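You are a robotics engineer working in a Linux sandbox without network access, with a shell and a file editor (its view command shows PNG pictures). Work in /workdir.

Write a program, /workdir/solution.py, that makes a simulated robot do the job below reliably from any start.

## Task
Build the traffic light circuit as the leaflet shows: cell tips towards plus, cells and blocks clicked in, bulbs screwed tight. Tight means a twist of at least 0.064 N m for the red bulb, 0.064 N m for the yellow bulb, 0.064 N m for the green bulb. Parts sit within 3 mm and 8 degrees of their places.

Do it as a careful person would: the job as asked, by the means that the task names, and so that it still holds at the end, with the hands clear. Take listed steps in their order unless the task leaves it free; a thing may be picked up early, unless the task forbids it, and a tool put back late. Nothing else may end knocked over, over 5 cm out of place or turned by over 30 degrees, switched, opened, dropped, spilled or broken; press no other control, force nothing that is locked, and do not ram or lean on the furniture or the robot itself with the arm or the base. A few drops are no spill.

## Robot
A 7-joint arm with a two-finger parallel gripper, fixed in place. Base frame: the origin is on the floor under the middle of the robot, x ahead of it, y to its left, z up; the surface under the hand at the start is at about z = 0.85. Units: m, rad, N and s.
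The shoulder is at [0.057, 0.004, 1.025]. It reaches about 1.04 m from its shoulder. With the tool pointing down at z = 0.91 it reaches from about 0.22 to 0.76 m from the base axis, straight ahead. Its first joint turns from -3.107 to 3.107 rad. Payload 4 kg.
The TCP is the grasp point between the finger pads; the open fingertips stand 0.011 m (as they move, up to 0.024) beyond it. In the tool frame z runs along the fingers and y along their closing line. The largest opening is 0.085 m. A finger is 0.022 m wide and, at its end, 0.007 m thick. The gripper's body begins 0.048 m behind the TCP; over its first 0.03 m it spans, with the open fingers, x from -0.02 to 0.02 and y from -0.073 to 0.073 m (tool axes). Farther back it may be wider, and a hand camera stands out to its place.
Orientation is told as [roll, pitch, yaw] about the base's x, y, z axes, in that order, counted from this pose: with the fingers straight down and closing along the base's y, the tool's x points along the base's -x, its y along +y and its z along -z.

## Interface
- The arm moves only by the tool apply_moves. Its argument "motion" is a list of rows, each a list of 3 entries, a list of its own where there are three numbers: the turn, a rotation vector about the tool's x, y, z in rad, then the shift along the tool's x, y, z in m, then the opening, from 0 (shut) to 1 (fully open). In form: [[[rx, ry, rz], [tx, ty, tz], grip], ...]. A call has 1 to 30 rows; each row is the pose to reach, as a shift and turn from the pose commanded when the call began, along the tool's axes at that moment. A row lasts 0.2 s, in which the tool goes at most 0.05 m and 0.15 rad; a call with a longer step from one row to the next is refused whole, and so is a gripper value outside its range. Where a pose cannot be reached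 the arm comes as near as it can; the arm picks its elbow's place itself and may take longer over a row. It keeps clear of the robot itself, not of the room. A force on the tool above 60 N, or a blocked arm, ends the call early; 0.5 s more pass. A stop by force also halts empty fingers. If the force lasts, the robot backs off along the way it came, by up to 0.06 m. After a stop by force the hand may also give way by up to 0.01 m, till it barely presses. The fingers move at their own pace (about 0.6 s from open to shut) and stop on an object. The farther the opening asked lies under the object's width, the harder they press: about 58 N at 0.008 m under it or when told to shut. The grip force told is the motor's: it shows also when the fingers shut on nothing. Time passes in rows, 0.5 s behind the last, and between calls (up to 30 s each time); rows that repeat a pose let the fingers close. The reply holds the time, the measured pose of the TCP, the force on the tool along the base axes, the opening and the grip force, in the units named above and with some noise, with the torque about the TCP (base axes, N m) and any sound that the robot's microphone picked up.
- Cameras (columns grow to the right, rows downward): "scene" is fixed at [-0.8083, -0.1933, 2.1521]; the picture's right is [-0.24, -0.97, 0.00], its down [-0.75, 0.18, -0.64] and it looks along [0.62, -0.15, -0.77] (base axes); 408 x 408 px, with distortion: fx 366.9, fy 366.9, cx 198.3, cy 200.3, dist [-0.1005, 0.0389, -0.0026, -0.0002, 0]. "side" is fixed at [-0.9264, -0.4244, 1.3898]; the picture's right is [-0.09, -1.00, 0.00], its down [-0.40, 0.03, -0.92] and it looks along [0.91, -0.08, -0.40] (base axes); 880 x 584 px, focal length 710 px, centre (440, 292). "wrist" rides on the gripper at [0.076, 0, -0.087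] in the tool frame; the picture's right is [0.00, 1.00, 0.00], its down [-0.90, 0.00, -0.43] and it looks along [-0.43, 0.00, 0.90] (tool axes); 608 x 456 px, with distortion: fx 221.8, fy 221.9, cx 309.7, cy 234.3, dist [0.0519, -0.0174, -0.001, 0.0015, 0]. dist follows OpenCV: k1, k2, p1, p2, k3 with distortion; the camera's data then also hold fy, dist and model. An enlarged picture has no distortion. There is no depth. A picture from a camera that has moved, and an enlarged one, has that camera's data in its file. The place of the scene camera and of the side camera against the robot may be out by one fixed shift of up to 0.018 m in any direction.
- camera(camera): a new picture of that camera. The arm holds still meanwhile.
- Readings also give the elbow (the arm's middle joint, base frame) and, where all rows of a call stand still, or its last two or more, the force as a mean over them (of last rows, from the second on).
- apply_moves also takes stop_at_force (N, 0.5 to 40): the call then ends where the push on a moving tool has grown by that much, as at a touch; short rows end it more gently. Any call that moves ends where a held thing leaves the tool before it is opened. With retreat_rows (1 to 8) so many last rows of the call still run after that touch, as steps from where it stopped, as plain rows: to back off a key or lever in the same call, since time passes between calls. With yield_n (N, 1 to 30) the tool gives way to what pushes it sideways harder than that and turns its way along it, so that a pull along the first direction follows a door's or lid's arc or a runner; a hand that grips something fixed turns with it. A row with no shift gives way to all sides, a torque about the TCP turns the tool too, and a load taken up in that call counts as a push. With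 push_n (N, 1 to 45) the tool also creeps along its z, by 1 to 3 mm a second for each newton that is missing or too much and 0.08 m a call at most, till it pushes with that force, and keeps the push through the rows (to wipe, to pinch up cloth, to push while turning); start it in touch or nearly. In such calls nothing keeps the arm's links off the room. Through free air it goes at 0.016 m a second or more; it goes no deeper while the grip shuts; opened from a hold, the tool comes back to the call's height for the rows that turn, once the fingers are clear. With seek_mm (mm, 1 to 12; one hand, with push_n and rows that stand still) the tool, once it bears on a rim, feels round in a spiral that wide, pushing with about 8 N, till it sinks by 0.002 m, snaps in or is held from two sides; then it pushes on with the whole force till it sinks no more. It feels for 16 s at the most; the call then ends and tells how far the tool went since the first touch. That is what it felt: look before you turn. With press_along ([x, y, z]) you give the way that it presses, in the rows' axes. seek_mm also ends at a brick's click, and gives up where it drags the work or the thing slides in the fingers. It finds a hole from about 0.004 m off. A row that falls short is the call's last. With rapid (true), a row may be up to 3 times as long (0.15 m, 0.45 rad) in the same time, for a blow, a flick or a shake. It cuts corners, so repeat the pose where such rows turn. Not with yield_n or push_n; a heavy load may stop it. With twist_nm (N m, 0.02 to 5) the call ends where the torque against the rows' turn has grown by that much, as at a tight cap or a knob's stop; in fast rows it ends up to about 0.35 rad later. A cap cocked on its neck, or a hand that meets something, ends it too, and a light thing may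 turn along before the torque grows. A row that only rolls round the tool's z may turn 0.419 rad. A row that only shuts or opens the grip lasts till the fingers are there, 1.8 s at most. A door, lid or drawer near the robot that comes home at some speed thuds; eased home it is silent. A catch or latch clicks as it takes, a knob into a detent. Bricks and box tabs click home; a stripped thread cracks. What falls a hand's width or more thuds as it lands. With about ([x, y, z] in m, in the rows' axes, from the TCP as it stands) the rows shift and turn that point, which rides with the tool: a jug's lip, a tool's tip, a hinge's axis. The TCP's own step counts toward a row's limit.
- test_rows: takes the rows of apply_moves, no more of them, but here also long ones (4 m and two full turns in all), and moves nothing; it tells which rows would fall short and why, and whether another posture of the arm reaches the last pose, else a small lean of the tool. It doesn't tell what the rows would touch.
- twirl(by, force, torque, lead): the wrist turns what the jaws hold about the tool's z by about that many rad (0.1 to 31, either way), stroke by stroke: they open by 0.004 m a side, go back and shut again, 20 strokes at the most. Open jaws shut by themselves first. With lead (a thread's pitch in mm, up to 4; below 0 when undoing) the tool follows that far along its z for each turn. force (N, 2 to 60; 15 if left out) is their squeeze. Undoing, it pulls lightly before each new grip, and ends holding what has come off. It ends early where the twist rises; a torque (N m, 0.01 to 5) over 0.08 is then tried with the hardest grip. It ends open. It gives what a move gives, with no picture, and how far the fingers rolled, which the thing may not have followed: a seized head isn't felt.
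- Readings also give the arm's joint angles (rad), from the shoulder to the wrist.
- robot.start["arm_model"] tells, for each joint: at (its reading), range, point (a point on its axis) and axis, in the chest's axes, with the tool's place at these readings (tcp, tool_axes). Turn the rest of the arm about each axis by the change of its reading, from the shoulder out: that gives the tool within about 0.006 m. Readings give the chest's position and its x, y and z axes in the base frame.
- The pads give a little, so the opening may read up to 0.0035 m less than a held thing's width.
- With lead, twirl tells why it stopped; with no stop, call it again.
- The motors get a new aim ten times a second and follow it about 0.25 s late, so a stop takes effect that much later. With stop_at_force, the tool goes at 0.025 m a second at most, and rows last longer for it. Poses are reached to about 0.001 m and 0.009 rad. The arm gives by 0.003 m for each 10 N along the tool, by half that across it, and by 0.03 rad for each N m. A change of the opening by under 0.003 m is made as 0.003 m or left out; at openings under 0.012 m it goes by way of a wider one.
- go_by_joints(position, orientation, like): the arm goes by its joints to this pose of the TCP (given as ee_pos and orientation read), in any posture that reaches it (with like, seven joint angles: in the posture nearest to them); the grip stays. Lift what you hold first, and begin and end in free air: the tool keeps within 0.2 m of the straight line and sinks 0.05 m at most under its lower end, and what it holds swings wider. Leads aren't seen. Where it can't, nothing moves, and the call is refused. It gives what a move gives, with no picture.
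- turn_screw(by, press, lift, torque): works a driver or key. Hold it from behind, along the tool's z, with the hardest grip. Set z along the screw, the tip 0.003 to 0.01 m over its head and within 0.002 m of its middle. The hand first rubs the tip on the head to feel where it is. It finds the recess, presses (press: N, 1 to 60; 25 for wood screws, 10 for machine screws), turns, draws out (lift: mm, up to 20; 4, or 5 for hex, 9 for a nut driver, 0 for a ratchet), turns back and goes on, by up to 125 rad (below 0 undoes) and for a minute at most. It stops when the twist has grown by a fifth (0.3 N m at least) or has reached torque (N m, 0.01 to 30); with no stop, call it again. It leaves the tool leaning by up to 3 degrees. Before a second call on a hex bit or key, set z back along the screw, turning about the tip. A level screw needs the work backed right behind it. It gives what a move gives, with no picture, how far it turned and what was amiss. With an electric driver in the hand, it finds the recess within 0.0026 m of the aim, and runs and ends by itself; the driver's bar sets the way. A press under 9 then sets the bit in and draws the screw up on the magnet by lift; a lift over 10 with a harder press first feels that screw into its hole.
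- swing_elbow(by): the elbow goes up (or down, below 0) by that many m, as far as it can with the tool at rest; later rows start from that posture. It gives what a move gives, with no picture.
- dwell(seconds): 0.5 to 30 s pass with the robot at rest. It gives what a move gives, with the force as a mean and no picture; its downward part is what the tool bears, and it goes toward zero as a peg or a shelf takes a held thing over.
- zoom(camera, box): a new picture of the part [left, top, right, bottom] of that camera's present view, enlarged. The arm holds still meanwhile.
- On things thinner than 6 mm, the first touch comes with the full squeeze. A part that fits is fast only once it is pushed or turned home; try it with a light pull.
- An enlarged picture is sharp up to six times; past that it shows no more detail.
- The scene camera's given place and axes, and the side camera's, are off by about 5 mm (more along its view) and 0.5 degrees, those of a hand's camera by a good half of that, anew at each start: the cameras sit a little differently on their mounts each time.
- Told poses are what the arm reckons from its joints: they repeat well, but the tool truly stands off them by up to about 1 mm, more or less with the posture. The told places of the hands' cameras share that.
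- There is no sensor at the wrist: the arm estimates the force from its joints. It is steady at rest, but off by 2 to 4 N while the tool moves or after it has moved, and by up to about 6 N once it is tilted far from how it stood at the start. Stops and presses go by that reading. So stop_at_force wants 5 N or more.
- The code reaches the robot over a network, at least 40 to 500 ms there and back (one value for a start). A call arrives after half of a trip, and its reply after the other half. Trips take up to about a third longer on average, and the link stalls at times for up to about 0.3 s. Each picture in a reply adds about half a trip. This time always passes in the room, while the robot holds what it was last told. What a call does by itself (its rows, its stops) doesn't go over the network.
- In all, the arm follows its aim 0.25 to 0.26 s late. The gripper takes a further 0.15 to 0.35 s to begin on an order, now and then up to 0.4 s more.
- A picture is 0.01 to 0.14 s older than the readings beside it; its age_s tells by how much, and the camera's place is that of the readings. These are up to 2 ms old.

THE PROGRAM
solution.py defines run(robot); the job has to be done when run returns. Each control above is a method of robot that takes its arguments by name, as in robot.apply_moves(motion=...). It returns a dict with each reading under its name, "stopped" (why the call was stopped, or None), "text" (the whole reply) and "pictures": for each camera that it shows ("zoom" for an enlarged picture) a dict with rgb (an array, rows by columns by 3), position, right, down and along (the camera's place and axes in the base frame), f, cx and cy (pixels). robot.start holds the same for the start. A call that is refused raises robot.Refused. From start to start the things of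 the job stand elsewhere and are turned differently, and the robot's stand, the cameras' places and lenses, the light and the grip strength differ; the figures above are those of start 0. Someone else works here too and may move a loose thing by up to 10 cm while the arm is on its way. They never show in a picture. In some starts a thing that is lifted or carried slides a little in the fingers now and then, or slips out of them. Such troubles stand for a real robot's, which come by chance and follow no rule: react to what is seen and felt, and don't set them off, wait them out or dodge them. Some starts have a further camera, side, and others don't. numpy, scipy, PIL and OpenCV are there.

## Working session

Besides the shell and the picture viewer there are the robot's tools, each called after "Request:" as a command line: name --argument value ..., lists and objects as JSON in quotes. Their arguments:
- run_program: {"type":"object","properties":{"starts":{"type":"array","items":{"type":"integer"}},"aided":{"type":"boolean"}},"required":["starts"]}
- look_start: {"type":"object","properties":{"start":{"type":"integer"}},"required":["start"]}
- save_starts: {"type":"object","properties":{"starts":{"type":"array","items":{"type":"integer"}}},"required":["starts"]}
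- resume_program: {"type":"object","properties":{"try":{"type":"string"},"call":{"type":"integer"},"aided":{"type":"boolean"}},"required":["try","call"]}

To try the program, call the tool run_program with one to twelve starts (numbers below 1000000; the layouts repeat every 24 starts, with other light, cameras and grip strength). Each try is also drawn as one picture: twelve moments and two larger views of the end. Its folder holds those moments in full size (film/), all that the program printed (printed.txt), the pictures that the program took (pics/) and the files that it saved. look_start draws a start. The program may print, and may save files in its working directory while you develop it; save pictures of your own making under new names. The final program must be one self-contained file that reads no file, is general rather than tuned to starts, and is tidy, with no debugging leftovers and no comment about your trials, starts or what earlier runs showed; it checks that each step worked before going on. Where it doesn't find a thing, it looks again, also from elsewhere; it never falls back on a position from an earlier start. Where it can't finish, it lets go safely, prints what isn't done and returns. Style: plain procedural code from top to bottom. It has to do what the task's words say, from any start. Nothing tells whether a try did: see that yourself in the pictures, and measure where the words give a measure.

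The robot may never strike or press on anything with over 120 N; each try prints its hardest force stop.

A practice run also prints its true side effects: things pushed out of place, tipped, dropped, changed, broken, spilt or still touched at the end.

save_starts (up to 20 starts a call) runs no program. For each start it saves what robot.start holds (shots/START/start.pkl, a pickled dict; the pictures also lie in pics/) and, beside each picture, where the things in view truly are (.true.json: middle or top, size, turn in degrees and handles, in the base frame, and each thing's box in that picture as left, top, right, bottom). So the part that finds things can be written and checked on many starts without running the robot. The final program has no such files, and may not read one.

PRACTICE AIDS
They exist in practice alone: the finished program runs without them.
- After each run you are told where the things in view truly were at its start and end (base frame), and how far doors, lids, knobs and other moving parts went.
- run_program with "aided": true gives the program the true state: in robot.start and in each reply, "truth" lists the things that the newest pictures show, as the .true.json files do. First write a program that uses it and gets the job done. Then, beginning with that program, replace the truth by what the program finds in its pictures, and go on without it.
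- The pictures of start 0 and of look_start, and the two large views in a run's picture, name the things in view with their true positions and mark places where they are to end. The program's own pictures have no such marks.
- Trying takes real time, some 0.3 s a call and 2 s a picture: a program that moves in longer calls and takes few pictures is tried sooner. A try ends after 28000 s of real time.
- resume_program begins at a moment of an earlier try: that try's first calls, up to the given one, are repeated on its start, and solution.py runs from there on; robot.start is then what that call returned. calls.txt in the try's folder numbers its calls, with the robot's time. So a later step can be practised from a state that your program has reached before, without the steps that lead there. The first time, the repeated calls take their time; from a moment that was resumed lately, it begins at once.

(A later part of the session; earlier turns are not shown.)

```bash
cd /workdir; head -150 runs/018_start0/log.txt | cut -c1-170
```

```text
  10.2   UNWIND from [-2.44, -0.55, -1.62, 1.42, -0.55, 1.67, -2.39] to [-0.14, -0.26, 0.0, 1.62, 0.0, 1.35, 0.0]
  37.1     SHORT n: row 1 [-0.6, 0.5, 0.5, 1.3, -0.2, 1.7, 0.2]
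  43.5     SHORT n: row 1 [-0.3, 0.3, 0.9, 1.5, -0.2, 1.4, -1.9]
  44.4 calibrate 0.85 score 0.23 [305.3, -323.5, 871.0] [-0.5, -0.6, 0.0] [-0.02  0.13 -0.36]
  51.8     SHORT n: row 1 [-1.5, -0.5, 0.2, 1.6, 0.2, 1.7, -0.3]
  57.5     SHORT n: row 1 [-1.5, -0.4, -0.2, 1.6, -0.2, 1.7, 0.3]
  60.8     SHORT n: row 1 [-1.5, -0.5, -0.3, 1.6, -0.3, 1.8, 0.6]
  64.1     SHORT n: row 1 [-1.6, -0.6, -0.4, 1.6, -0.5, 2.0, 1.1]
  68.3     SHORT n: row 1 [-1.6, -0.1, -1.4, 1.3, -0.2, 1.6, 0.2]
  92.2 survey [[90.4, -502.7], [508.1, -98.3]] missing ['yellow button block', 'green button block']
 133.8 look_for round cell True  sh0.74 v966 tilt86 r0.36 [0.6, -0.2, 1.5] err[-1, 0, 0] tt0 d001
 133.8   grip 1.2 w26 -4/0 m5 > fit
 144.7   reached sh0.99 [0.6, -0.7, 0.4]  d002
 147.8   took gap 25.2 58N  q3 -0.06
 147.8   hand sh0.94 [-0.2, -1.0, 1.7] [-0.0, 2.6, -0.2] err[0, 1, -1] tt0 d003
 147.8   spot fit -2/0
 154.9     SHORT n: row 1 [-1.0, 0.5, -0.3, 1.6, 0.2, 1.1, 1.4]
 154.9   hand sh0.83 [0.1, 0.0, -0.1] [-0.0, 0.1, -0.2] err[0, 0, -1] tt2 d004
 154.9     refit circu 142/142 [0.1, -0.9] 0.05
 156.4   hand sh0.87 [0.1, 0.0, -0.0] [-0.0, -0.6, 0.0] err[-1, 0, -2] tt1 d005
 156.4     refit circu 101/101 [0.1, 0.2] 0.01
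 159.4   lowered left 5.5 [1.0, 0.0, -2.0] stopped in row 9: the force on 
 164.8   pressed True sank 6.5 max 14 now 0
 177.8     refit circu 578/630 [-0.2, 0.3] -0.04
 177.8 inspect round cell in fast [0.7, 0.5, 0.5] 0deg sh0.81 d006
 185.6 look_for round cell True  sh0.73 v869 tilt89 r0.48 [-0.3, 0.3, -0.4] err[-1, 1, -1] tt0 d007
 185.6   grip 2.8 w26 +1/0 m3 > fit
 194.7     SHORT n: row 1 [-1.4, 0.4, 0.4, 1.2, -0.2, 1.5, -2.1]
 199.7   reached sh0.99 [0.8, -0.8, 0.2]  d008
 202.6   took gap 25.7 58N  q3 0.41
 202.6   hand sh0.92 [-1.9, 0.0, 0.7] [0.0, -0.3, -0.2] err[0, 0, -1] tt0 d009
 202.6   spot fit +0/0
 207.2   hand sh0.73 [0.3, -0.0, -0.3] [0.0, -0.0, 0.0] err[-1, 1, 0] tt1 d010
 207.2     refit circu 92/134 [-0.6, 0.0] 0.02
 208.6   hand sh0.77 [0.1, 0.1, -0.1] [0.0, 0.1, -0.1] err[-1, 1, -1] tt1 d011
 208.6     refit circu 58/91 [-0.2, -0.0] 0.07
 211.3   lowered left 6.7 [-0.0, -1.0, -1.0] stopped in row 9: the force on 
 216.8   pressed True sank 6.7 max 13 now -2
 230.1     refit circu 492/686 [0.7, -0.1] -0.06
 230.1 inspect round cell in fast [-0.9, -0.4, 0.0] 2deg sh0.65 d012
 238.9 look_for blue fuse block True  sh0.72 v685 tilt2 r0.52 [-1.2, 1.3, 0.3] err[-1, 1, 0] tt0 d013
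 238.9   grip 0.0 w24 +0/0 m5 > fit
 251.6   reached sh0.90 [1.2, -1.4, 0.1]  d014
 254.4   took gap 24.0 58N  q3 0.61
 254.4   hand sh0.91 [-2.2, 0.2, 1.8] [0.1, 3.1, -0.2] err[0, 0, -2] tt0 d015
 254.4   spot fit -3/0
 262.3   hand sh0.86 [0.4, -0.0, -0.9] [0.0, 0.1, -0.1] err[0, 0, -1] tt3 d016
 262.3     refit circu 78/105 [-0.4, 0.7] -0.07
 263.7   hand sh0.83 [0.3, 0.0, -0.6] [-0.0, 1.3, 0.0] err[-1, 0, 0] tt3 d017
 263.7     refit circu 55/74 [-0.0, -0.2] 0.01
 266.5   lowered left 2.3 [1.0, -2.0, 4.0]  
 274.2   pressed True sank 2.4 max 43 now 0
 285.0     refit circu 552/726 [-0.3, 0.9] 0.01
 285.0 inspect blue fuse block in fast [0.3, -0.1, 0.3] 1deg sh0.68 d018
 295.6 look_for red holder True  sh0.61 v537 tilt0 r0.51 [0.4, -0.4, -0.8] err[0, 1, 0] tt0 d019
 295.6   grip 0.0 w24 -0/0 m5 > fit
 305.1   reached sh1.00 [0.2, -0.7, -0.4]  d020
 308.0   took gap 24.0 58N  q3 -0.34
 308.0   hand sh0.74 [0.6, 0.6, 1.0] [0.2, 2.0, -0.2] err[-1, 0, -1] tt1 d021
 308.0   spot fit -2/0
 310.6   hand sh0.79 [-0.3, 0.0, 0.7] [0.1, 1.8, -0.1] err[-1, 1, -1] tt2 d022
 310.6     refit circu 136/137 [1.4, -1.3] 0.07
 311.9   hand sh0.79 [-0.1, 0.0, 0.5] [-0.0, 3.7, 0.0] err[-1, 0, -3] tt4 d023
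 311.9     refit circu 103/105 [0.2, -0.6] 0.01
 314.7   lowered left 4.4 [0.0, 0.0, 8.0]  
 323.3   pressed True sank 7.0 max 41 now -0
 334.7     refit circu 668/901 [-0.0, 0.7] -0.07
 334.7 inspect red holder in fast [0.3, -0.8, 0.9] 2deg sh0.69 d024
 344.3 look_for yellow holder True  sh0.72 v756 tilt126 r0.67 [-1.1, -1.7, 4.4] err[-1, 1, 1] tt126 d025
 344.3   grip 5.3 w24 +2/0 m5 > lay
yellow holder: the fingers met something on the way down
 366.2 look_for yellow holder True  sh0.78 v844 tilt126 r0.67 [0.1, -0.1, -1.3] err[0, 1, -1] tt126 d027
 366.2   grip 5.4 w24 -6/0 m4 > lay
 377.3   reached sh0.97 [0.4, -2.2, 0.2]  d028
 380.0   took gap 24.0 58N  q3 -0.35
 380.0   hand sh0.71 [-2.2, 1.5, -1.1] [-0.2, -2.8, -0.2] err[0, 0, 0] tt126 d029
 380.0   spot lay +33/0
 384.8     SHORT n: row 1 [-0.7, 0.7, -0.3, 1.4, -0.3, 1.4, 2.1]
 385.7   hand sh0.90 [0.1, 0.0, 0.1] [-0.3, 0.4, -0.1] err[0, 1, 0] tt88 d030
 385.7     refit tray 112/127 [1.2, -0.6] 0.10
 387.1   hand sh0.92 [-0.0, -0.1, 0.1] [0.2, 0.0, -0.1] err[0, 1, 0] tt88 d031
 387.1     refit tray 96/107 [0.0, 0.0] 0.04
 389.9   lowered left -0.3 [1.0, -1.0, -0.0]  
 403.4 look_for yellow holder True  sh0.87 v850 tilt90 r0.46 [-0.9, 1.4, 0.5] err[0, 1, 0] tt90 d032
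 403.4   grip 2.7 w24 +52/0 m5 > stand
 409.8     refit tray 174/304 [0.9, -0.3] 0.60
 420.3   reached sh0.81 [0.8, -0.3, -0.3]  d033
 423.3   took gap 24.0 57N  q3 0.20
 423.3   hand sh0.86 [0.8, -0.2, 2.3] [0.1, 5.6, -0.2] err[-1, -1, -1] tt90 d034
 423.3   spot stand -43/0
 431.3   hand sh0.90 [0.1, -0.2, -0.0] [0.2, 0.4, 0.1] err[1, 1, -2] tt6 d035
 431.3     refit tray 120/135 [-0.8, 0.3] -0.68
 432.6   hand sh0.89 [-0.3, 0.1, 0.3] [0.1, -0.3, -0.2] err[1, 0, -1] tt5 d036
 432.6     refit tray 97/102 [0.5, 0.2] 0.38
 435.4   lowered left 2.4 [-3.0, 3.0, 0.0]  
 450.3 look_for yellow holder False  sh0.49 v315 tilt2 r0.47 [1.2, -3.9, -12.2]  d037
yellow holder: it is not where it was looked for
 464.6     SHORT n: row 1 [-1.5, -0.5, -0.2, 1.6, -0.2, 1.7, 0.4]
 467.9     SHORT n: row 1 [-1.5, -0.5, -0.4, 1.6, -0.4, 1.8, 0.7]
 470.5     SHORT n: row 5 (row 5: the arm would meet the robot's body; short by 0.012 m and 0.07 rad) [-1.5, -0.6, -0.4, 1.6, -0.5, 2.0, 1.1]
 471.5     SHORT n: row 1 [-1.5, -0.6, -0.4, 1.6, -0.5, 2.0, 1.1]
 472.6     SHORT n: row 2 (row 2: the arm would meet the robot's body; short by 0.017 m and 0.087 rad) [-1.5, -0.6, -0.4, 1.6, -0.5, 2.0, 1.1]
 473.6     SHORT n: row 1 [-1.5, -0.6, -0.4, 1.6, -0.5, 2.0, 1.1]
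 480.7   UNWIND from [-1.52, -0.64, -0.39, 1.6, -0.55, 2.04, 1.13] to [0.18, -0.26, -0.0, 1.61, -0.01, 1.35, 0.02]
 509.4 survey [[90.7, -503.0], [508.8, -98.7]] missing ['yellow holder']
 554.4     SHORT n: row 1 [-1.3, 0.5, 0.2, 1.1, -0.1, 1.6, 0.1]
 554.4 look_for yellow holder False yellow bulb sh0.59 v419 tilt6 r0.51 [-1.1, 0.7, 10.7]  d038
 566.9 look_for yellow holder True  sh0.61 v678 tilt0 r0.47 [9.0, -4.6, 4.9] err[0, 1, 0] tt0 d039
 566.9   grip 0.0 w24 +0/0 m5 > fit
 578.0   reached sh1.00 [-0.1, -0.5, 0.3]  d040
 580.9   took gap 24.0 58N  q3 -0.25
 580.9   hand sh0.64 [0.5, 0.2, 0.1] [-0.0, -0.4, -0.1] err[0, 0, 0] tt0 d041
 580.9   spot fit +1/0
 586.0   hand sh0.72 [-0.6, -0.1, 1.2] [0.0, 2.9, -0.1] err[-1, 0, -2] tt1 d042
 586.0     refit circu 130/168 [0.7, -1.2] 0.33
 587.3   hand sh0.64 [0.2, -0.0, -0.2] [0.1, -0.4, -0.2] err[-1, 1, -1] tt2 d043
 587.3     refit circu 113/131 [-0.3, -0.2] -0.03
 590.1   lowered left 9.1 [0.0, -0.0, 1.0] stopped in row 9: the force on 
 592.8   hand sh0.71 [-0.4, 0.1, 0.7] [-0.0, 1.4, -0.0] err[-1, 1, -2] tt2 d044
 592.8     refit circu 130/172 [0.0, 0.3] 0.03
 594.1   hand sh0.67 [0.1, -0.1, -0.1] [0.1, -0.4, -0.1] err[-1, 1, -2] tt4 d045
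 594.1     refit circu 110/131 [0.2, -0.1] 0.00
 597.0   lowered left 7.8 [1.0, 0.0, 2.0] stopped in row 9: the force on 
 600.2   hand sh0.76 [-0.1, 0.1, 0.2] [-0.0, 0.8, 0.0] err[-1, 1, -2] tt3 d046
 600.2     refit circu 131/174 [-0.2, 0.0] 0.00
 601.6   hand sh0.70 [-0.1, -0.1, 0.3] [0.0, 1.1, -0.0] err[-2, 1, -2] tt4 d047
 601.6     refit circu 111/131 [0.4, -0.2] -0.01
 604.5   lowered left 6.4 [2.0, 1.0, -2.0] stopped in row 9: the force on 
 615.6   pressed True sank 9.3 max 47 now -0
 627.5     refit circu 701/1226 [-0.4, 0.5] -0.09
 627.5 inspect yellow holder NOT IN  [0.4, -0.1, 14.8] 3deg sh0.55 d048
 635.9 look_for yellow holder True  sh0.54 v290 tilt59 r0.40 [-1.0, -2.3, -12.5] err[-2, -3, 2] tt0 d049
 635.9   grip 2.0 w40 -14/1 m5 > stand
 643.4     refit tray 168/307 [-0.7, 0.4] 0.47
 654.4   reached sh0.51 [0.1, 0.8, -0.0]  d050
 657.9   took gap 39.9 58N  q3 -0.14
 657.9   hand sh0.67 [-2.8, -0.5, 4.5] [0.2, -16.7, -0.2] err[0, 0, -2] tt1 d051
 657.9   spot lay -28/0
 671.6     HEARD pop, thud, thud
 674.4     SHORT n: row 1 [-0.2, 0.5, -0.5, 1.7, 0.8, 1.3, 1.0]
 675.3   hand sh0.25 [0.6, -0.9, -1.0] [0.1, -0.1, -0.1] err[0, 1, -2] tt16 d052
 675.3     refit tray 4/18 [-0.2, 0.2] 0.09
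 677.1   hand sh0.35 [-1.7, 0.5, 2.1] [-0.0, -3.0, 0.2] err[0, -2, -3] tt18 d053
 677.1     refit tray 5/21 [1.4, -1.3] -0.20
 678.9   lowered left 62.2 [1.0, -2.0, 1.0] stopped in row 3: the force on 
 682.3   hand sh0.62 [-1.4, 0.5, 0.9] [-0.0, -11.3, 0.1] err[1, -4, -4] tt17 d054
yellow holder: it has slid in the fingers
 682.3   hand sh0.59 [0.0, 0.0, -0.2] [-0.0, -0.7, 0.0] err[0, -4, -4] tt18 d055
 682.3   spot lay -13/0
 685.8     SHORT n: row 1 [-0.3, 0.5, -0.4, 1.6, 0.4, 1.1, 1.3]
```

```bash
cd /workdir; cat src/10_base.py src/20_arm.py src/30_pictures.py src/65_space.py src/70_plan.py
```

```text
"""Builds the traffic light circuit: cells, fuse, bulb holders, bulbs, button blocks.

Every part is found by fitting its shape to wrist camera pictures. Parts that lie on their
side are first stood up in the holes of a tray; all are then taken from above and put in.
Lengths are in metres. A pose is a pair (position, rotation matrix) in the base frame.
"""
from itertools import product
from types import SimpleNamespace as Record

import cv2
import numpy as np
from scipy import ndimage
from scipy.spatial.transform import Rotation

MM = 0.001
DEG = np.pi / 180
X, Y, Z = np.eye(3)
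ORIGIN = np.zeros(3), np.eye(3)


class Trouble(Exception):
    """A step did not work; the text says what was seen or felt."""


# ---------------------------------------------------------------- geometry

def turn(vector):
    return Rotation.from_rotvec(vector).as_matrix()


def turn_of(matrix):
    return Rotation.from_matrix(matrix).as_rotvec()


def length(vector):
    return np.linalg.norm(vector, axis=-1)


def unit(vector):
    return vector / np.maximum(length(vector), 1e-12)[..., None]


def wrap(angle):
    return (angle + np.pi) % (2 * np.pi) - np.pi


def place(pose, points):
    return np.asarray(points) @ pose[1].T + pose[0]


def chain(outer, inner):
    return outer[0] + (outer[1] @ inner[0][..., None])[..., 0], outer[1] @ inner[1]


def invert(pose):
    return -pose[1].T @ pose[0], pose[1].T


def stack(poses):
    return tuple(map(np.array, zip(*poses)))


def select(poses, index):
    return poses[0][index], poses[1][index]


def shifted(pose, shift):
    return pose[0] + shift, pose[1]


def apart(a, b):
    """Distance and angle between two poses."""
    return length(a[0] - b[0]), length(turn_of(a[1].T @ b[1]))


def turn_onto(start, goal):
    """The least turn that takes one direction to another."""
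    axis = np.cross(start, goal)
    return turn(unit(axis + 1e-9 * X) * np.arctan2(length(axis), start @ goal))


def level_pose(x, y, z, yaw):
    return np.array([x, y, z]), turn(Z * yaw)


def yaw_of(pose):
    return np.arctan2(pose[1][1, 0], pose[1][0, 0])


def grid(*axes):
    return np.stack(np.meshgrid(*axes, indexing="ij"), -1).reshape(-1, len(axes))


def box_corners(pose, low, high):
    return place(pose, grid(*zip(low, high)))


# ---------------------------------------------------------------- arm

DOWN = np.diag([-1.0, 1.0, -1.0])
FULL_GAP = 0.085


def read_arm(start):
    """Foot of the first axis, height of the shoulder, lengths of upper arm, forearm and hand, joint limits."""
    model = start["arm_model"]
    points = place((np.array(start["chest position"]), np.array(start["chest axes"]).T), [*model["point"], model["tcp"]])
    return Record(foot=points[0] * [1, 1, 0], height=points[1][2], links=length(np.diff(points[1::2], axis=0)),
                  limits=np.array(model["range"]))


def polar(arm, point):
    """Angle and radius of a point round the arm's first axis."""
    offset = point - arm.foot
    return np.arctan2(offset[..., 1], offset[..., 0]), length(offset[..., :2])


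def joint_axes(joints):
    """The tool's rotation at these joint angles."""
    rotation = np.eye(3)
    for axis, angle in zip((Z, Y, -Z, Y, -Z, Y, -Z), joints):
        rotation = rotation @ turn(axis * angle)
    return rotation @ turn(Z * np.pi)


def posture(arm, pose):
    """Joint angles with the elbow up for one pose or many, and by how much they keep off limits and dead points."""
    upper, fore, hand = arm.links
    wrist = pose[0] - hand * pose[1][..., 2]
    swing, radius = polar(arm, wrist)
    rise = wrist[..., 2] - arm.height
    elbow = np.arccos(np.clip((radius ** 2 + rise ** 2 - upper ** 2 - fore ** 2) / (2 * upper * fore), -1, 1))
    pitch = np.arctan2(radius, rise) - np.arctan2(fore * np.sin(elbow), upper + fore * np.cos(elbow))
    rest = turn(Y * -(pitch + elbow)[..., None]) @ turn(Z * -swing[..., None]) @ pose[1]
    bend = np.arccos(np.clip(rest[..., 2, 2], -1, 1))
    joints = np.stack([swing, pitch, 0 * swing, elbow, -np.arctan2(rest[..., 1, 2], rest[..., 0, 2]), bend,
                       np.arctan2(rest[..., 2, 1], rest[..., 2, 0])], -1)
    spare = np.minimum(joints - arm.limits[:, 0], arm.limits[:, 1] - joints) - (0.1, 0.1, 0.1, 0.1, 0.1, 0.15, 0.3)
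    return joints, np.min([spare.min(-1), elbow - 0.25, bend - 0.3, 3 * radius - 0.35], axis=0)


def within_reach(arm, pose):
    """The pose, drawn in level towards the arm as far as it takes to reach it."""
    wrist = pose[0] - arm.links[2] * pose[1][:, 2] - arm.foot
    most = np.sqrt(max((0.993 * arm.links[:2].sum()) ** 2 - (wrist[2] - arm.height) ** 2, 0.01))
    return shifted(pose, -unit(wrist * [1, 1, 0]) * max(length(wrist[:2]) - most, 0))


def tool_pose(reply):
    return np.array(reply["ee_pos"]), Rotation.from_euler("xyz", reply["orientation"]).as_matrix() @ DOWN


def keep(job, reply):
    """Takes over the readings of a reply."""
    job.reply = reply
    job.tool = tool_pose(reply)
    job.gap = reply["finger_gap"]
    job.sounds += str(reply.get("heard", ""))
    return reply


def follow(job, poses, **options):
    """Runs through the poses, a row each; False if the move was stopped or fell short."""
    origin = job.tool
    for first in range(0, len(poses), 30):
        some = poses[first:first + 30]
        steps = [chain(invert(origin), pose) for pose in some]
        rows = [[turn_of(step[1]).tolist(), step[0].tolist(), job.opening / FULL_GAP] for step in steps]
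        reply = keep(job, job.robot.apply_moves(motion=rows, **options))
        if reply["stopped"] or "out of reach" in reply["text"]:
            return False
        origin = some[-1]
    return True


def between(a, b, stride=0.04, swing=0.13):
    """Poses on the straight way from a (left out) to b."""
    distance, angle = apart(a, b)
    count = int(max(distance / stride, angle / swing)) + 1
    spin = turn_of(a[1].T @ b[1])
    return [(a[0] + (b[0] - a[0]) * k, a[1] @ turn(spin * k)) for k in np.arange(1, count + 1) / count]


def move(job, pose, stride=0.04, **options):
    return follow(job, between(job.tool, pose, stride), **options)


def set_opening(job, opening):
    job.opening = float(np.clip(opening, 0.0, FULL_GAP))
    follow(job, [job.tool])


def unwind(job):
    """Rises well above the work and goes by the joints into the plain posture, with the elbow up."""
    move(job, within_reach(job.arm, shifted(job.tool, Z * (1.22 - job.tool[0][2]))))
    angle = polar(job.arm, job.tool[0])[0]
    for side, radius in product((0, 0.3, -0.3), (0.36, 0.5)):
        pose = lookout(job, angle + side, radius, 1.33)
        angles = Rotation.from_matrix(pose[1] @ DOWN).as_euler("xyz")
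        try:
            keep(job, job.robot.go_by_joints(position=pose[0].tolist(), orientation=angles.tolist(),
                                             like=posture(job.arm, pose)[0].tolist()))
            return
        except job.robot.Refused:
            continue


def lift_elbow(job, slack):
    """Swings the elbow back up if it has strayed from its highest place by more than slack."""
    swing, pitch = posture(job.arm, job.tool)[0][:2]
    highest = job.arm.foot + Z * job.arm.height + turn(Z * swing) @ turn(Y * pitch) @ Z * job.arm.links[0]
    if length(job.reply["elbow"] - highest) > slack:
        keep(job, job.robot.swing_elbow(by=0.3))


def swing_path(job, start, goal):
    """Poses from start round the arm's first axis to goal, turned the way that the joints allow."""
    ends = []
    for pose, joints in ((start, np.array(job.reply["joint angles"])), (goal, posture(job.arm, goal)[0])):
        ends.append([*polar(job.arm, pose[0]), pose[0][2], *turn_of(joint_axes(joints).T @ pose[1]), *joints])
    fine = []
    for angle, radius, height, *turns in np.linspace(*ends, 61):
        position = job.arm.foot + [radius * np.cos(angle), radius * np.sin(angle), height]
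        fine.append(within_reach(job.arm, (position, joint_axes(turns[3:]) @ turn(turns[:3]))))
    path, last = [], start
    for pose, after in zip(fine[1:], fine[2:] + [None]):
        if after is None or max(np.array(apart(last, after)) / (0.04, 0.13)) > 1:
            path += between(last, pose)
            last = pose
    return path



# ---------------------------------------------------------------- pictures

def camera_pose(picture):
    """The told pose of a picture's camera; the columns are right, down and along."""
    axes = Rotation.from_matrix(np.column_stack([picture[key] for key in ("right", "down", "along")]))
    return np.array(picture["position"], float), axes.as_matrix()


def make_view(job, picture):
    """A picture with its camera; the camera's told pose also gives the tool's pose more finely."""
    told = camera_pose(picture)
    job.mounts.append(chain(invert(tool_pose(job.reply)), told))
    positions, rotations = stack(job.mounts)
    job.mount = positions.mean(0), Rotation.from_matrix(rotations).mean().as_matrix()
    job.tool = chain(told, invert(job.mount))
    return Record(rgb=np.asarray(picture["rgb"]), told=told, pose=chain(told, job.mount_error),
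                  focal=np.array([picture["f"], picture.get("fy", picture["f"])]),
                  centre=np.array([picture["cx"], picture["cy"]]) - 0.5, dist=picture.get("dist"), tool=job.tool)


def project(view, points):
    """Pixels (column, row) and depths of points."""
    local = (np.asarray(points) - view.pose[0]) @ view.pose[1]
    flat = local[..., :2] / np.maximum(local[..., 2:], 1e-3)
    if view.dist is not None:
        k1, k2, p1, p2 = view.dist[:4]
        x, y = flat[..., 0], flat[..., 1]
        r2 = np.minimum(x * x + y * y, 3.5)
        skew = np.stack([2 * p1 * x * y + p2 * (r2 + 2 * x * x), p1 * (r2 + 2 * y * y) + 2 * p2 * x * y], -1)
        flat = flat * (1 + k1 * r2 + k2 * r2 * r2)[..., None] + skew
    return flat * view.focal + view.centre, local[..., 2]


def sample(image, pixels, outside=0):
    """The image's values at an array of pixels, shaped rows by columns by 2."""
    pixels = np.clip(pixels, -9, 9000).astype(np.float32)
    return cv2.remap(image, pixels, None, cv2.INTER_LINEAR, borderValue=(outside,) * 4)


def in_sight(view, points):
    """Pixels of points, and whether each lies in the picture, above the fingers."""
    pixels, depths = project(view, points)
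    inside = (pixels > 1).all(-1) & (pixels < np.array(view.rgb.shape[1::-1]) - 2).all(-1) & (depths > 0.02)
    rays = (np.asarray(points) - view.told[0]) @ view.tool[1]
    return pixels, inside & (rays[..., 0] > -0.52 * rays[..., 2])


def plane_points(pose, half, step):
    """A grid on the pose's x-y plane; columns run along its x and rows along its y."""
    x, y = np.meshgrid(*(np.arange(-round(h / step), round(h / step) + 1) * step for h in half))
    return place(pose, np.stack([x, y, 0 * x], -1))


def from_above(view, points, image=None):
    """The picture laid onto a grid of points, NaN where it does not show them."""
    pixels, seen = in_sight(view, points)
    values = sample(view.rgb if image is None else image, pixels).astype(np.float32)
    values[~seen] = np.nan
    return values


def wide_picture(job):
    return make_view(job, job.robot.camera(camera="wrist")["pictures"]["wrist"])


def enlarged_picture(job, box):
    return make_view(job, job.robot.zoom(camera="wrist", box=[float(side) for side in box])["pictures"]["zoom"])


def close_picture(job, point, radius):
    """An enlarged picture that holds a ball of this radius round the point."""
    lens = job.lens
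    lens.pose = chain(chain(job.tool, job.mount), job.mount_error)
    pixels, _ = project(lens, point + radius * unit(grid(*[[-1.0, 0.0, 1.0]] * 3)))
    size = np.array(lens.rgb.shape[1::-1], float)
    half = size * np.clip((np.ptp(pixels, axis=0) / size).max(), 1 / 6, 0.9) / 2
    middle = np.clip((pixels.min(0) + pixels.max(0)) / 2, half, size - half)
    return enlarged_picture(job, np.r_[middle - half, middle + half])


def lookout(job, angle, radius, height, lean=25 * DEG, twist=0.0):
    """The tool pose that has the camera at these polar coordinates round the shoulder."""
    axes = turn(Z * angle) @ turn(Y * -lean) @ turn(Z * (np.pi + twist)) @ DOWN
    eye = job.arm.foot + [radius * np.cos(angle), radius * np.sin(angle), height]
    return eye - axes @ job.mount[0], axes


# ---------------------------------------------------------------- room for the hand

MARGINS = -2, 0, 2, 4, 7
MARGIN_PRICES = np.array([np.inf, 10, 4, 1.2, 0.3, 0])
HOVER = 45 * MM


def chart_room(job, without=None):
    """Height maps of all things but one part, with cells of half the size, each widened by one of MARGINS (cells)."""
    if job.clutter is None:
        job.clutter = map_clutter(job, job.far_views)
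    heights = cv2.resize(job.clutter, None, fx=2, fy=2, interpolation=cv2.INTER_NEAREST)
    known = np.zeros_like(heights)
    for shape in sorted(known_shapes(job, without), key=lambda shape: shape[:, 2].max()):
        cv2.fillConvexPoly(known, hull_of(2 * map_cells(shape) + 0.5), shape[:, 2].max())
    heights = np.maximum(heights, known)
    job.room = [(cv2.dilate if margin > 0 else cv2.erode)(heights, cv2.getStructuringElement(
        cv2.MORPH_ELLIPSE, (2 * abs(margin) + 1,) * 2)) for margin in MARGINS]


def margins_kept(job, poses, points, headroom):
    """For each pose, how many of the widened maps the points stay above."""
    kept, size = np.full(len(poses[0]), len(MARGINS)), len(job.room[0])
    for first in range(0, len(kept), 500):
        positions, rotations = (part.astype(np.float32) for part in select(poses, slice(first, first + 500)))
        spots = rotations @ points.T.astype(np.float32) + positions[..., None]
        columns, rows = np.clip((spots[:, :2] + MAP_HALF) * (2 / CELL_SIZE) + 1, 0, size - 1).astype(np.int32).swapaxes(0, 1)
        cells, heights, owners = (rows * size + columns).ravel(), spots[:, 2].ravel() - headroom, None
        for level in reversed(range(len(MARGINS))):
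            low = np.flatnonzero(heights < job.room[level].ravel()[cells])
            cells, heights, owners = cells[low], heights[low], low // len(points) if owners is None else owners[low]
            kept[first + owners] = level
    return kept


def fingertip(gap):
    """How far the fingertips stand beyond the TCP."""
    return np.sqrt(0.057 ** 2 - (gap / 2 - 0.0055) ** 2) - 0.033


def skin(low, high, step):
    points = grid(*[np.linspace(a, b, int(np.ceil((b - a) / step)) + 1) for a, b in zip(low, high)])
    return points[((points == low) | (points == high)).any(1)] * MM


def hand_points(gap):
    """Points on the fingers, the gripper, its camera and the wrist, in the tool frame."""
    tip, y = fingertip(gap) / MM, gap / 2 / MM
    finger = np.vstack([skin((-11, y, tip - 27), (11, y + 7, tip), 5.5), skin((-7, y + 7, tip - 39), (7, y + 13, tip - 7), 8),
                        skin((-18, y + 2, tip - 57), (18, y + 31, tip - 39), 18), skin((-21, 40, -95), (21, 70, -62), 21),
                        skin((-21, y + 20, -62), (21, y + 42, -42), 22)])
    camera = skin((-3, -15, -3), (28, 15, 28), 11) @ turn(Y * 25 * DEG) + np.array([75, 0, -115]) * MM
    body = lathe(*[(41, z) for z in range(-98, -140, -18)], *[(50, z) for z in range(-150, -361, -30)], sides=12)
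    return np.vstack([finger, finger * [1, -1, 1], camera, body, skin((-23, -44, -98), (23, 44, -45), 22),
                      skin((-56, -15, -123), (-30, 15, -80), 15), skin((35, -49, -168), (75, 49, -132), 20)])


def way_out(pose):
    """The most upright direction in which the open fingers slide off a part."""
    closing = pose[1][..., 1]
    return unit(Z - closing[..., 2:] * closing)


def hand_prices(job, tools, gap):
    """How awkward each tool pose is, for its tilt, the arm's reach and the room round it; inf if impossible."""
    low_side, skew, plumb = tools[1][:, 2].T
    spare = np.minimum(*[posture(job.arm, shifted(tools, way_out(tools) * rise))[1] for rise in (0, HOVER)])
    prices = np.where(spare > 0, 2 * np.maximum(0.25 - spare, 0), np.inf)
    prices += (np.arccos(np.clip(-plumb, -1, 1)) / (60 * DEG)) ** 2 * np.where(low_side < 0, 1.8, 1) + 6 * skew ** 2
    kept = np.full(len(prices), len(MARGINS))
    for rise in (0, HOVER / 3, HOVER):
        tried = np.isfinite(prices) & (kept > 0) & ((rise == 0) | (np.abs(skew) > 0.06))
        poses = select(shifted(tools, way_out(tools) * rise), tried)
        kept[tried] = np.minimum(kept[tried], margins_kept(job, poses, hand_points(gap), 1.4 * MM))
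    return prices + MARGIN_PRICES[kept]


def way_over(job, goal):
    """Poses up from the tool and across to above the goal, no higher than the things on the way ask for."""
    points = hand_points(job.gap)
    if job.held:
        points = np.vstack([points, *shapes_of(job.held.kind, job.hold)])
    for level in np.r_[np.arange(max(job.tool[0][2], goal[0][2]), 1.27, 0.02), 1.27]:
        start, end = (within_reach(job.arm, shifted(pose, Z * (level - pose[0][2]))) for pose in (job.tool, goal))
        path = swing_path(job, start, end)
        fine = [pose for a, b in zip([start] + path, path) for pose in between(a, b, 0.01, 0.05)]
        if job.room is None or margins_kept(job, stack(fine), points, 15 * MM).min() == len(MARGINS):
            break
    return between(job.tool, start) + [start] * int(apart(job.tool, start)[0] > 0.01) + path


def travel(job, goal):
    """Goes up, across and down to the goal."""
    for attempt in range(4):
        if attempt == 2 or abs(job.reply["joint angles"][2]) > 2:
            unwind(job)
        there = follow(job, way_over(job, goal))
        if job.reply["stopped"]:
            break
        lift_elbow(job, 0.07 if there else 0.02)
        if there and (apart(job.tool, goal)[0] < 3 * MM or move(job, goal, 0.025)):
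            return
        if job.reply["stopped"]:
            break
    raise Trouble(f"the arm did not get there: {job.reply['stopped'] or 'out of reach'}")


# ---------------------------------------------------------------- choosing grips and places

SPARE_GAP = 8 * MM
LYING = np.column_stack([Y, Z, X])


def grips_of(kind):
    """Ways to hold a part: the tool's poses in its frame, the width held and a price for a poor hold."""
    ways = {"cell": [(X, 26, 0, (10, 7, 4), (-8, -3, 0, 3, 8), 0), (Z, 50, 0, (10, 7, 4), (-4, 0, 4), 1)],
            "bulb": [(X, 26.6, 0, (6, 3.5), (-3, 0, 3), 0), (Z, 45, -6.6, (8, 5), (-5, 0, 5), 2.5)]
            }.get(kind.family, [(X, 24, 0, (7, 4, 1), (-6, 0, 6), 0), (Y, 40, 0, (7, 4, 1), (-6, 0, 6), 0.1)])
    grips = []
    for closing, width, middle, depths, shifts, price in ways:
        alongs = [X] if closing is Z else turn(closing * np.arange(0, 181, 7.5)[:, None] * DEG) @ -Z
        for along, side, depth, shift in product(alongs, (-1, 1), depths, shifts):
            axes = np.column_stack([np.cross(side * closing, along), side * closing, along])
            position = closing * middle * MM + axes @ [shift * MM, 0, depth * MM - fingertip(width * MM)]
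            grips.append((position, axes, width * MM, price + 0.06 * (depths[0] - depth) + 0.03 * abs(shift)))
    positions, rotations, widths, prices = stack(grips)
    return Record(poses=(positions, rotations), widths=widths, prices=prices)


def rolled_towards(pose, direction):
    """A round part's pose, rolled about its axis to have its x nearest to the direction."""
    x, y, _ = direction @ pose[1]
    return pose[0], pose[1] @ turn(Z * np.arctan2(y, x))


def grip_prices(job, kind, pose, grips, most_tilt, most_skew):
    """For each grip, the lowest price of having the hand on a part at this pose, and the tool's pose for it."""
    count = 36 if is_round(kind) else 2
    twins = pose[1] @ turn(Z * np.arange(count)[:, None] * 2 * np.pi / count)
    tools = chain((pose[0], twins[:, None]), grips.poses)
    upright = (-tools[1][..., 2, 2] > np.cos(most_tilt)) & (np.abs(tools[1][..., 2, 1]) < np.sin(most_skew))
    prices = np.full(upright.shape, np.inf)
    for width in np.unique(grips.widths):
        tried = upright & (grips.widths == width)
        if tried.any():
            prices[tried] = hand_prices(job, select(tools, tried), width + SPARE_GAP)
    return prices.min(0), select(tools, (prices.argmin(0), np.arange(len(grips.widths))))


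def pose_of(spot):
    return chain(spot.base.pose, spot.slot)


def holes_for(job, kind):
    """Spots in the trays where a part of this kind stands upright."""
    if kind is CELL:
        return []
    bulb = kind.family == "bulb"
    return [Record(base=tray, slot=shifted((hole, np.eye(3)), Z * (16 if bulb else 10) * MM), use="stand", price=1.0)
            for tray in job.trays for hole in (tray.plan.bulbs if bulb else tray.plan.blocks)]


def beds_for(job, part):
    """Spots on the most open stretches of the trays where the part can be laid down."""
    rests = [(13.2, LYING, 1.2)] if is_round(part.kind) else [(12, turn(Y * np.pi / 2), 1.2), (20, turn(X * np.pi / 2), 2)]
    others = [other.pose[0] for other in job.parts if other is not part and other.pose is not None]
    spots = []
    for tray in job.trays:
        things = [place(invert(tray.pose), point) for point in others] + [*tray.plan.bulbs, *tray.plan.nubs, Z]
        points = grid([-70, 0, 70], [-55, 0, 55], [0]) * MM
        room = np.minimum(length(points[:, None] - things).min(1), 0.08) - 0.1 * length(points)
        room -= 0.1 * np.abs(polar(job.arm, place(tray.pose, points))[1] - 0.5)
        for point, (height, rest, price), yaw in product(points[np.argsort(-room)[:2]], rests, range(0, 360, 45)):
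            spots.append(Record(base=tray, slot=(point + Z * height * MM, turn(Z * yaw * DEG) @ rest), use="lay", price=price))
    return spots


def is_free(job, kind, spot):
    """Whether nothing lies on a tray where the part would go."""
    reach = np.vstack(shapes_of(kind, (np.zeros(3), pose_of(spot)[1])))[::4] * [1, 1, 0]
    points = np.vstack([reach * share for share in (0.3, 0.7, 1.0)]) + Z * (TRAY_TOP - pose_of(spot)[0][2])
    return margins_kept(job, stack([(pose_of(spot)[0], np.eye(3))]), points, -2 * MM)[0] > 3


def spot_prices(job, part, spot, grips):
    """As grip_prices, for putting the part at a spot; into the board it goes only with the hand near upright."""
    prices, tools = grip_prices(job, part.kind, pose_of(spot), grips, (26 if spot.use == "fit" else 61) * DEG, 8 * DEG)
    return prices + (spot.use == "fit") * 24 * (1 + tools[1][:, 2, 2]), tools


def rate_spots(job, part, grips):
    """The spots where the part may go next, each with the price of the way from there on, and each grip's best."""
    spots = [Record(base=job.board, slot=part.slot, use="fit", price=0.0)]
    spots += [spot for spot in holes_for(job, part.kind) + beds_for(job, part) if is_free(job, part.kind, spot)]
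    table = np.array([spot_prices(job, part, spot, grips)[0] for spot in spots])
    fees = np.array([spot.price + 0.5 * length(pose_of(spot)[0] - part.pose[0]) for spot in spots])
    values = np.r_[0, np.full(len(spots) - 1, np.inf)]
    for _ in range(3):
        values[1:] = (fees + (table + grips.prices + (table + values[:, None]).min(0)).min(1))[1:]
    for spot, value in zip(spots, values):
        spot.value = value
    return spots, table + values[:, None]


def choose_grip(job, part):
    """The best way to take the part: the tool's pose, the width held, the spots rated and the one in mind."""
    kind, grips = part.kind, grips_of(part.kind)
    spots, onward = rate_spots(job, part, grips)
    pose = rolled_towards(part.pose, np.cross(Z, part.pose[1][:, 2])) if is_round(kind) else part.pose
    slants = [np.zeros(3)] + [axis * angle * DEG for axis, angle in product(np.eye(3), (-24, -12, 12, 24))]
    best = Record(price=np.inf)
    for slant in slants:
        prices, tools = grip_prices(job, kind, (pose[0], pose[1] @ turn(slant)), grips, 63 * DEG, 32 * DEG)
        prices += grips.prices + onward.min(0) + 9 * length(slant)
        k = prices.argmin()
        if prices[k] < best.price:
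            best = Record(price=prices[k], tool=select(tools, k), width=grips.widths[k], spots=spots,
                          spot=spots[onward[:, k].argmin()])
    if best.price == np.inf:
        raise Trouble("there is no room for the hand to take it")
    return best


def choose_spot(job, part, spots):
    """The best spot for the part as it sits in the hand, with its slot turned the way that it is to go in."""
    grip = Record(poses=stack([invert(job.hold)]), widths=np.array([job.gap]))
    offers = [spot_prices(job, part, spot, grip) for spot in spots]
    totals = [prices[0] + spot.value for spot, (prices, _) in zip(spots, offers)]
    k = np.argmin(totals)
    if totals[k] == np.inf:
        raise Trouble("there is no room to put it down as it sits in the hand")
    slot = chain(invert(spots[k].base.pose), chain(select(offers[k][1], 0), job.hold))
    return Record(base=spots[k].base, slot=slot, use=spots[k].use, choice=spots[k])
```

```bash
cd /workdir; mkdir -p pics; rm -f pics/m.png; python3 -c "
import cv2,numpy as np
r='runs/018_start0/'
a=[cv2.imread(r+f) for f in ('d037_look.jpg','d048_insp.jpg','d049_look.jpg')]
h=np.hstack([cv2.imread(r+f) for f in ('d041_hand.jpg','d043_hand.jpg','d047_hand.jpg')])
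cv2.imwrite('pics/m.png',np.vstack([a[0],h,a[1],a[2]]))"; cat src/50_parts.py
```

```text
# ---------------------------------------------------------------- shapes of the parts

def lathe(*profile, sides=24):
    """Corners of a round piece along z, from (radius, height) pairs in mm."""
    angles = np.arange(sides) * 2 * np.pi / sides
    return np.array([(r * np.cos(a), r * np.sin(a), z) for r, z in profile for a in angles]) * MM


def rounded_box(half, radius):
    corner = np.array(half) - radius + radius * np.vstack([np.eye(3), unit(1 - np.eye(3)), unit(np.ones(3))])
    return (grid(*[[-1, 1]] * 3)[:, None] * corner).reshape(-1, 3) * MM


def make_kind(family, colour, pieces, heart=0.0):
    """A part as convex pieces stacked along z; the first piece is its body, with its middle at heart."""
    return Record(family=family, colour=colour, heart=Z * heart * MM, name=f"{colour} {family}",
                  pieces=[Record(colour=name, points=points) for name, points in pieces],
                  spans=np.array([(points[:, 2].min(), points[:, 2].max()) for _, points in pieces]))


def block_kind(family, colour, body, *tops):
    pin = lathe((0.8, -22), (1.9, -20), (1.9, -10), sides=8)
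    pins = [("brass", pin + Y * side * 9.5 * MM) for side in (-1, 1)]
    return make_kind(family, colour, [(body, rounded_box((11.9, 19.9, 9.9), 1.4)), *tops, *pins])


LIGHTS = ("red", "yellow", "green")
GLASS = lathe((8.9, -16), (12.9, -5), (13.3, 1), (13.1, 6), (11.4, 10), (8.3, 13.5), (4.3, 15.8))
CELL = make_kind("cell", "round", [("teal", lathe((12.2, -25), (13, -24.2), (13, 8.4))),
                                   ("white", lathe((13, 8.4), (13, 22.8), (12.2, 23.6))),
                                   ("metal", lathe((3.5, 23.6), (3.5, 25), sides=8))], heart=-8)
FUSE = block_kind("fuse block", "blue", "blue", ("metal", lathe((3, -10), (3, 10), sides=8)[:, [0, 2, 1]] + Z * 13 * MM))
HOLDERS = [block_kind("holder", c, c, ("metal", lathe((9.5, 10), (9.5, 24)))) for c in LIGHTS]
BULBS = [make_kind("bulb", c, [(c, GLASS), ("brass", lathe((3, -29), (6.3, -26), (6.3, -16), sides=12))]) for c in LIGHTS]
BUTTONS = [block_kind("button block", c, "black", ("metal", lathe((9.3, 10), (9.3, 13))),
                      (c, lathe((7.4, 13), (7.4, 17.5), (5.9, 19)))) for c in LIGHTS]
KINDS = [CELL, FUSE, *HOLDERS, *BULBS, *BUTTONS]


def is_round(kind):
    return kind.family in ("cell", "bulb")


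# ---------------------------------------------------------------- finding a part's pose

def ground(job, points):
    """Height of the table, tray or board under each point."""
    heights = np.full(points.shape[:-1], TABLE)
    for base in (*job.trays, job.board):
        heights[covers(base.pose, base.half, points)] = base.pose[0][2]
    return heights


def drawn(job, view, kind, positions, rotations, scale):
    """For each pose, a picture of which piece shows where (1 is the body, 0 the rest)."""
    corners = []
    for piece in kind.pieces:
        points = piece.points @ rotations.transpose(0, 2, 1) + positions[:, None]
        if piece.colour == "brass":
            points[..., 2] = np.maximum(points[..., 2], ground(job, points.mean(1))[:, None])
        corners.append(np.clip(((project(view, points)[0] + 0.5) * scale - 0.5) * 16, -3e4, 3e4).astype(np.int32))
    eye = ((view.pose[0] - positions) * rotations[:, :, 2]).sum(-1)[:, None]
    orders = np.argsort(-np.maximum(kind.spans[:, 0] - eye, eye - kind.spans[:, 1]), axis=1).tolist()
    labels = np.zeros((len(positions), *np.round(np.array(view.rgb.shape[:2]) * scale).astype(int)), np.uint8)
    for k, order in enumerate(orders):
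        for index in order:
            cv2.fillConvexPoly(labels[k], cv2.convexHull(corners[index][k]), index + 1, cv2.LINE_4, 4)
    return labels


def colour_map(job, view, name):
    if not hasattr(view, "colours"):
        view.colours = colours_of(view.rgb, job.balance)
    return view.colours["yellow" if name == "brass" else name]


def pixels_per_metre(view, point):
    return view.focal[0] / project(view, point)[1]


def likeness(job, views, kind, point):
    """A function that tells, for many poses near the point, how well each explains the pictures."""
    tables = []
    for view in views:
        scale = min(1.0, 1 / (1.2 * MM * pixels_per_metre(view, point)))
        body = colour_map(job, view, kind.pieces[0].colour)
        gains = [0 * body]
        for piece in kind.pieces:
            has = colour_map(job, view, piece.colour)
            if piece.colour == "metal":
                gains.append(has - 0.5 * colour_map(job, view, "wood"))
            else:
                lacks = (1 - has) * (1 - colour_map(job, view, "dim") * (piece.colour != "yellow"))
                gains.append((has - lacks) * (1 if has is body or piece.colour == "white" else 2))
        gains.append(-body)
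        size = tuple(np.round(np.array(view.rgb.shape[1::-1]) * scale).astype(int))
        tables.append((view, scale, np.stack([cv2.resize(g, size, interpolation=cv2.INTER_AREA).ravel() for g in gains])))

    def scores(positions, rotations):
        total = 0
        for view, scale, gains in tables:
            labels = drawn(job, view, kind, positions, rotations, scale)
            rows = labels.reshape(-1, labels.shape[2])
            rows[(cv2.dilate(rows, np.ones((5, 5), np.uint8)) > 0) & (rows == 0)] = len(gains) - 1
            total = total + np.take_along_axis(gains, labels.reshape(len(labels), -1), 0).sum(1)
        return total / len(tables)

    return scores


def heart_of(job, views, colour, point, reach):
    """The middle of the part-sized patch of this colour that all pictures show near the point."""
    steps = np.arange(-reach, reach + 1e-6, 2 * MM)
    points = grid(point[0] + steps, point[1] + steps, np.arange(TABLE - 16 * MM, TABLE + 60 * MM, 3 * MM))
    total, inside = 0, 1
    for view in views:
        small = cv2.resize(colour_map(job, view, colour), None, fx=0.25, fy=0.25, interpolation=cv2.INTER_AREA)
        size = MM * pixels_per_metre(view, point) / 4
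        pixels = project(view, points.reshape(len(steps), -1, 3))[0] / 4 - 0.375
        patch = cv2.GaussianBlur(small, (0, 0), 8 * size) - cv2.GaussianBlur(small, (0, 0), 24 * size)
        total = total + sample(patch, pixels).ravel()
        inside = inside * sample(small, pixels).ravel()
    weights = (inside + 1e-6) * (length(points - points[total.argmax()]) < 30 * MM)
    return weights @ points / weights.sum()


def edge_marks(job, view, kind, pose, reach):
    """Where the pieces' outlines are seen, and how many places on them were looked at."""
    labels = drawn(job, view, kind, pose[0][None], pose[1][None], 1.0)[0]
    size = MM * pixels_per_metre(view, pose[0])
    side, stride = 4, max(0.2 * size, 0.5)
    count = max(int(reach / MM * size / stride), 3) + side
    offsets = np.arange(-count, count + 1) * stride
    marks, looked = [], 0
    for index, piece in enumerate(kind.pieces):
        corners = project(view, place(pose, piece.points))[0].astype(np.float32)
        ring = cv2.convexHull(corners, returnPoints=False)[:, 0]
        ring = np.r_[ring, ring[0]]
        sides = np.diff(corners[ring], axis=0)
        runs = np.r_[0, np.cumsum(length(sides))]
        at = np.arange(0.5 * size, runs[-1], 1.2 * size)
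        points = np.stack([np.interp(at, runs, piece.points[ring, k]) for k in range(3)], 1)
        normals = unit(sides[np.searchsorted(runs, at) - 1])[:, ::-1] * [1, -1]
        pixels, _ = project(view, place(pose, points))
        inner = np.clip(np.rint(pixels - 2 * normals).astype(int), 0, np.array(labels.shape[::-1]) - 1)
        shown = (labels[inner[:, 1], inner[:, 0]] == index + 1) & (inner > 0).all(1) & (inner + 1 < labels.shape[::-1]).all(1)
        shown &= place(pose, points)[:, 2] > ground(job, place(pose, points)) - 2 * MM
        if not shown.any():
            continue
        points, normals, pixels = points[shown], normals[shown], pixels[shown]
        lines = pixels[:, None] + normals[:, None] * offsets[:, None]
        has = sample(colour_map(job, view, piece.colour), lines)
        if piece.colour in ("red", "green", "teal", "blue", "black"):
            has = np.maximum(has, 0.5 * sample(colour_map(job, view, "dim"), lines))
        has = ndimage.uniform_filter1d(has, 3, axis=1)
        rgb = np.log(ndimage.gaussian_filter1d(sample(view.rgb, lines).astype(np.float32), 1, axis=1) + 25)
        jump = length(rgb[:, side + 1:1 - side] - rgb[:, side - 1:-1 - side])
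        found, strength = peaks(jump * np.clip(has[:, :-2 * side] - 0.8 * has[:, 2 * side:] + 0.05, 0, 0.6))
        good, main = strength > 0.03, piece.colour not in ("metal", "brass")
        looked += len(good) * main
        marks.append(Record(view=view, points=points[good], normals=normals[good], main=main,
                            pixels=(pixels + normals * found[:, None] * stride)[good]))
    return marks, looked


def fit_edges(job, views, kind, pose, spread=(0.01,) * 3 + (0.3,) * 3, axes=ORIGIN[1]):
    """Draws the pose onto the outlines seen; also tells the share of them that it then matches."""
    for reach in (3 * MM, 2 * MM, 1.2 * MM, 0.8 * MM):
        found = [edge_marks(job, view, kind, pose, reach) for view in views]
        marks = [mark for some, _ in found for mark in some]
        if not any(mark.main for mark in marks):
            return pose, 0.0
        pose = nudged(pose, solve(lambda change: misses(nudged(pose, change, axes), marks), spread, reach / 4), axes)
    slack = max(0.5 * MM, 0.7 / pixels_per_metre(views[0], pose[0]))
    close = np.abs(misses(pose, [mark for mark in marks if mark.main])) < slack
    return pose, close.sum() / sum(looked for _, looked in found)


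def laid_flat(rotation):
    """The rotation with its most upright axis made plumb."""
    axis = rotation[:, np.abs(rotation[2]).argmax()]
    return turn_onto(axis, Z * np.sign(axis[2])) @ rotation


def search_pose(job, views, kind, heart):
    """The pose with its body near heart that explains the pictures best, and the share of outline matched."""
    scores, random = likeness(job, views, kind, heart), np.random.default_rng(1)
    rotations = Rotation.random(300 if is_round(kind) else 1200, random_state=1).as_matrix()
    hearts = np.tile(heart, (len(rotations), 1))
    for keep, shift, angle in ((30, 2.5 * MM, 0.15), (16, 2 * MM, 0.12), (8, MM, 0.08), (4, 0.6 * MM, 0.04)):
        best = np.argsort(-scores(hearts - rotations @ kind.heart, rotations))[:keep]
        noise = random.normal(size=(240, 6)) * (np.arange(240) >= keep)[:, None]
        hearts = np.resize(hearts[best], (240, 3)) + noise[:, :3] * shift
        rotations = turn(noise[:, 3:] * angle) @ np.resize(rotations[best], (240, 3, 3))
    best = scores(hearts - rotations @ kind.heart, rotations).argmax()
    rolls = [rotations[best] @ turn(Y * quarter * np.pi / 2) for quarter in range(0, 4, 2 if is_round(kind) else 1)]
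    fits = [fit_edges(job, views, kind, (hearts[best] - rotation @ kind.heart, rotation))
            for rotation in rolls + [laid_flat(rotation) for rotation in rolls]]
    values = scores(*stack([pose for pose, _ in fits])) * [0.5 + share for _, share in fits]
    return (*fits[values.argmax()], values.max())


def cropped(job, view, point, radius):
    """The part of a picture round a point, or None if the picture does not show it."""
    pixel, seen = in_sight(view, point)
    if not (seen and in_sight(view, point + 0.5 * radius * unit(grid(*[[-1.0, 1.0]] * 3)))[1].all()):
        return None
    low = np.maximum(pixel - radius * pixels_per_metre(view, point), 0).astype(int)
    high = (pixel + radius * pixels_per_metre(view, point)).astype(int)
    box = slice(low[1], high[1]), slice(low[0], high[0])
    colour_map(job, view, "wood")
    return Record(**{**vars(view), "rgb": view.rgb[box], "centre": view.centre - low,
                     "colours": {name: values[box] for name, values in view.colours.items()}})


def patches(job, views, colour):
    """Points where the pictures show a part-sized patch of this colour, the likeliest first."""
    step = 3 * MM
    points = plane_points((job.board.pose[0] + Z * 2 * MM, np.eye(3)), (0.7, 0.7), step)
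    has = np.nan_to_num(middle_of([from_above(view, points, colour_map(job, view, colour)) for view in views]))
    if colour == "black":
        has[covers(chain(job.board.pose, level_pose(0, CELL_ROW * MM, 0, 0)), (0.068, 0.024), points)] = 0
    score = cv2.GaussianBlur(has, (0, 0), 7 * MM / step) - 1.3 * cv2.GaussianBlur(has, (0, 0), 24 * MM / step)
    found = (score == cv2.dilate(score, np.ones((11, 11)))) & (score > 0.1)
    found &= length((points - job.arm.foot)[..., :2]) < 0.9
    return points[found][np.argsort(-score[found])]


def widest_spread(views, point, count):
    """Of the views, those that see the point sharpest and from the most different sides."""
    chosen = []
    while len(chosen) < min(count, len(views)):
        def worth(view):
            gaps = [length(unit(view.pose[0] - point) - unit(other.pose[0] - point)) for other in chosen]
            return min(gaps + [0.5]) * pixels_per_metre(view, point) ** 2
        chosen.append(max(views, key=worth))
    return chosen


def identify(job, views, kinds, point):
    """The part of these kinds, all of one body colour, that best explains the patch at the point."""
    views = widest_spread([crop for crop in (cropped(job, view, point, 0.05) for view in views) if crop], point, 3)
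    if len(views) < 2:
        return None
    heart = heart_of(job, views, kinds[0].pieces[0].colour, point, 0.024)
    fits = [(*search_pose(job, views, kind, heart), kind) for kind in kinds]
    pose, share, value, kind = max(fits, key=lambda fit: fit[2])
    return Record(kind=kind, pose=pose, share=share, value=value)
```

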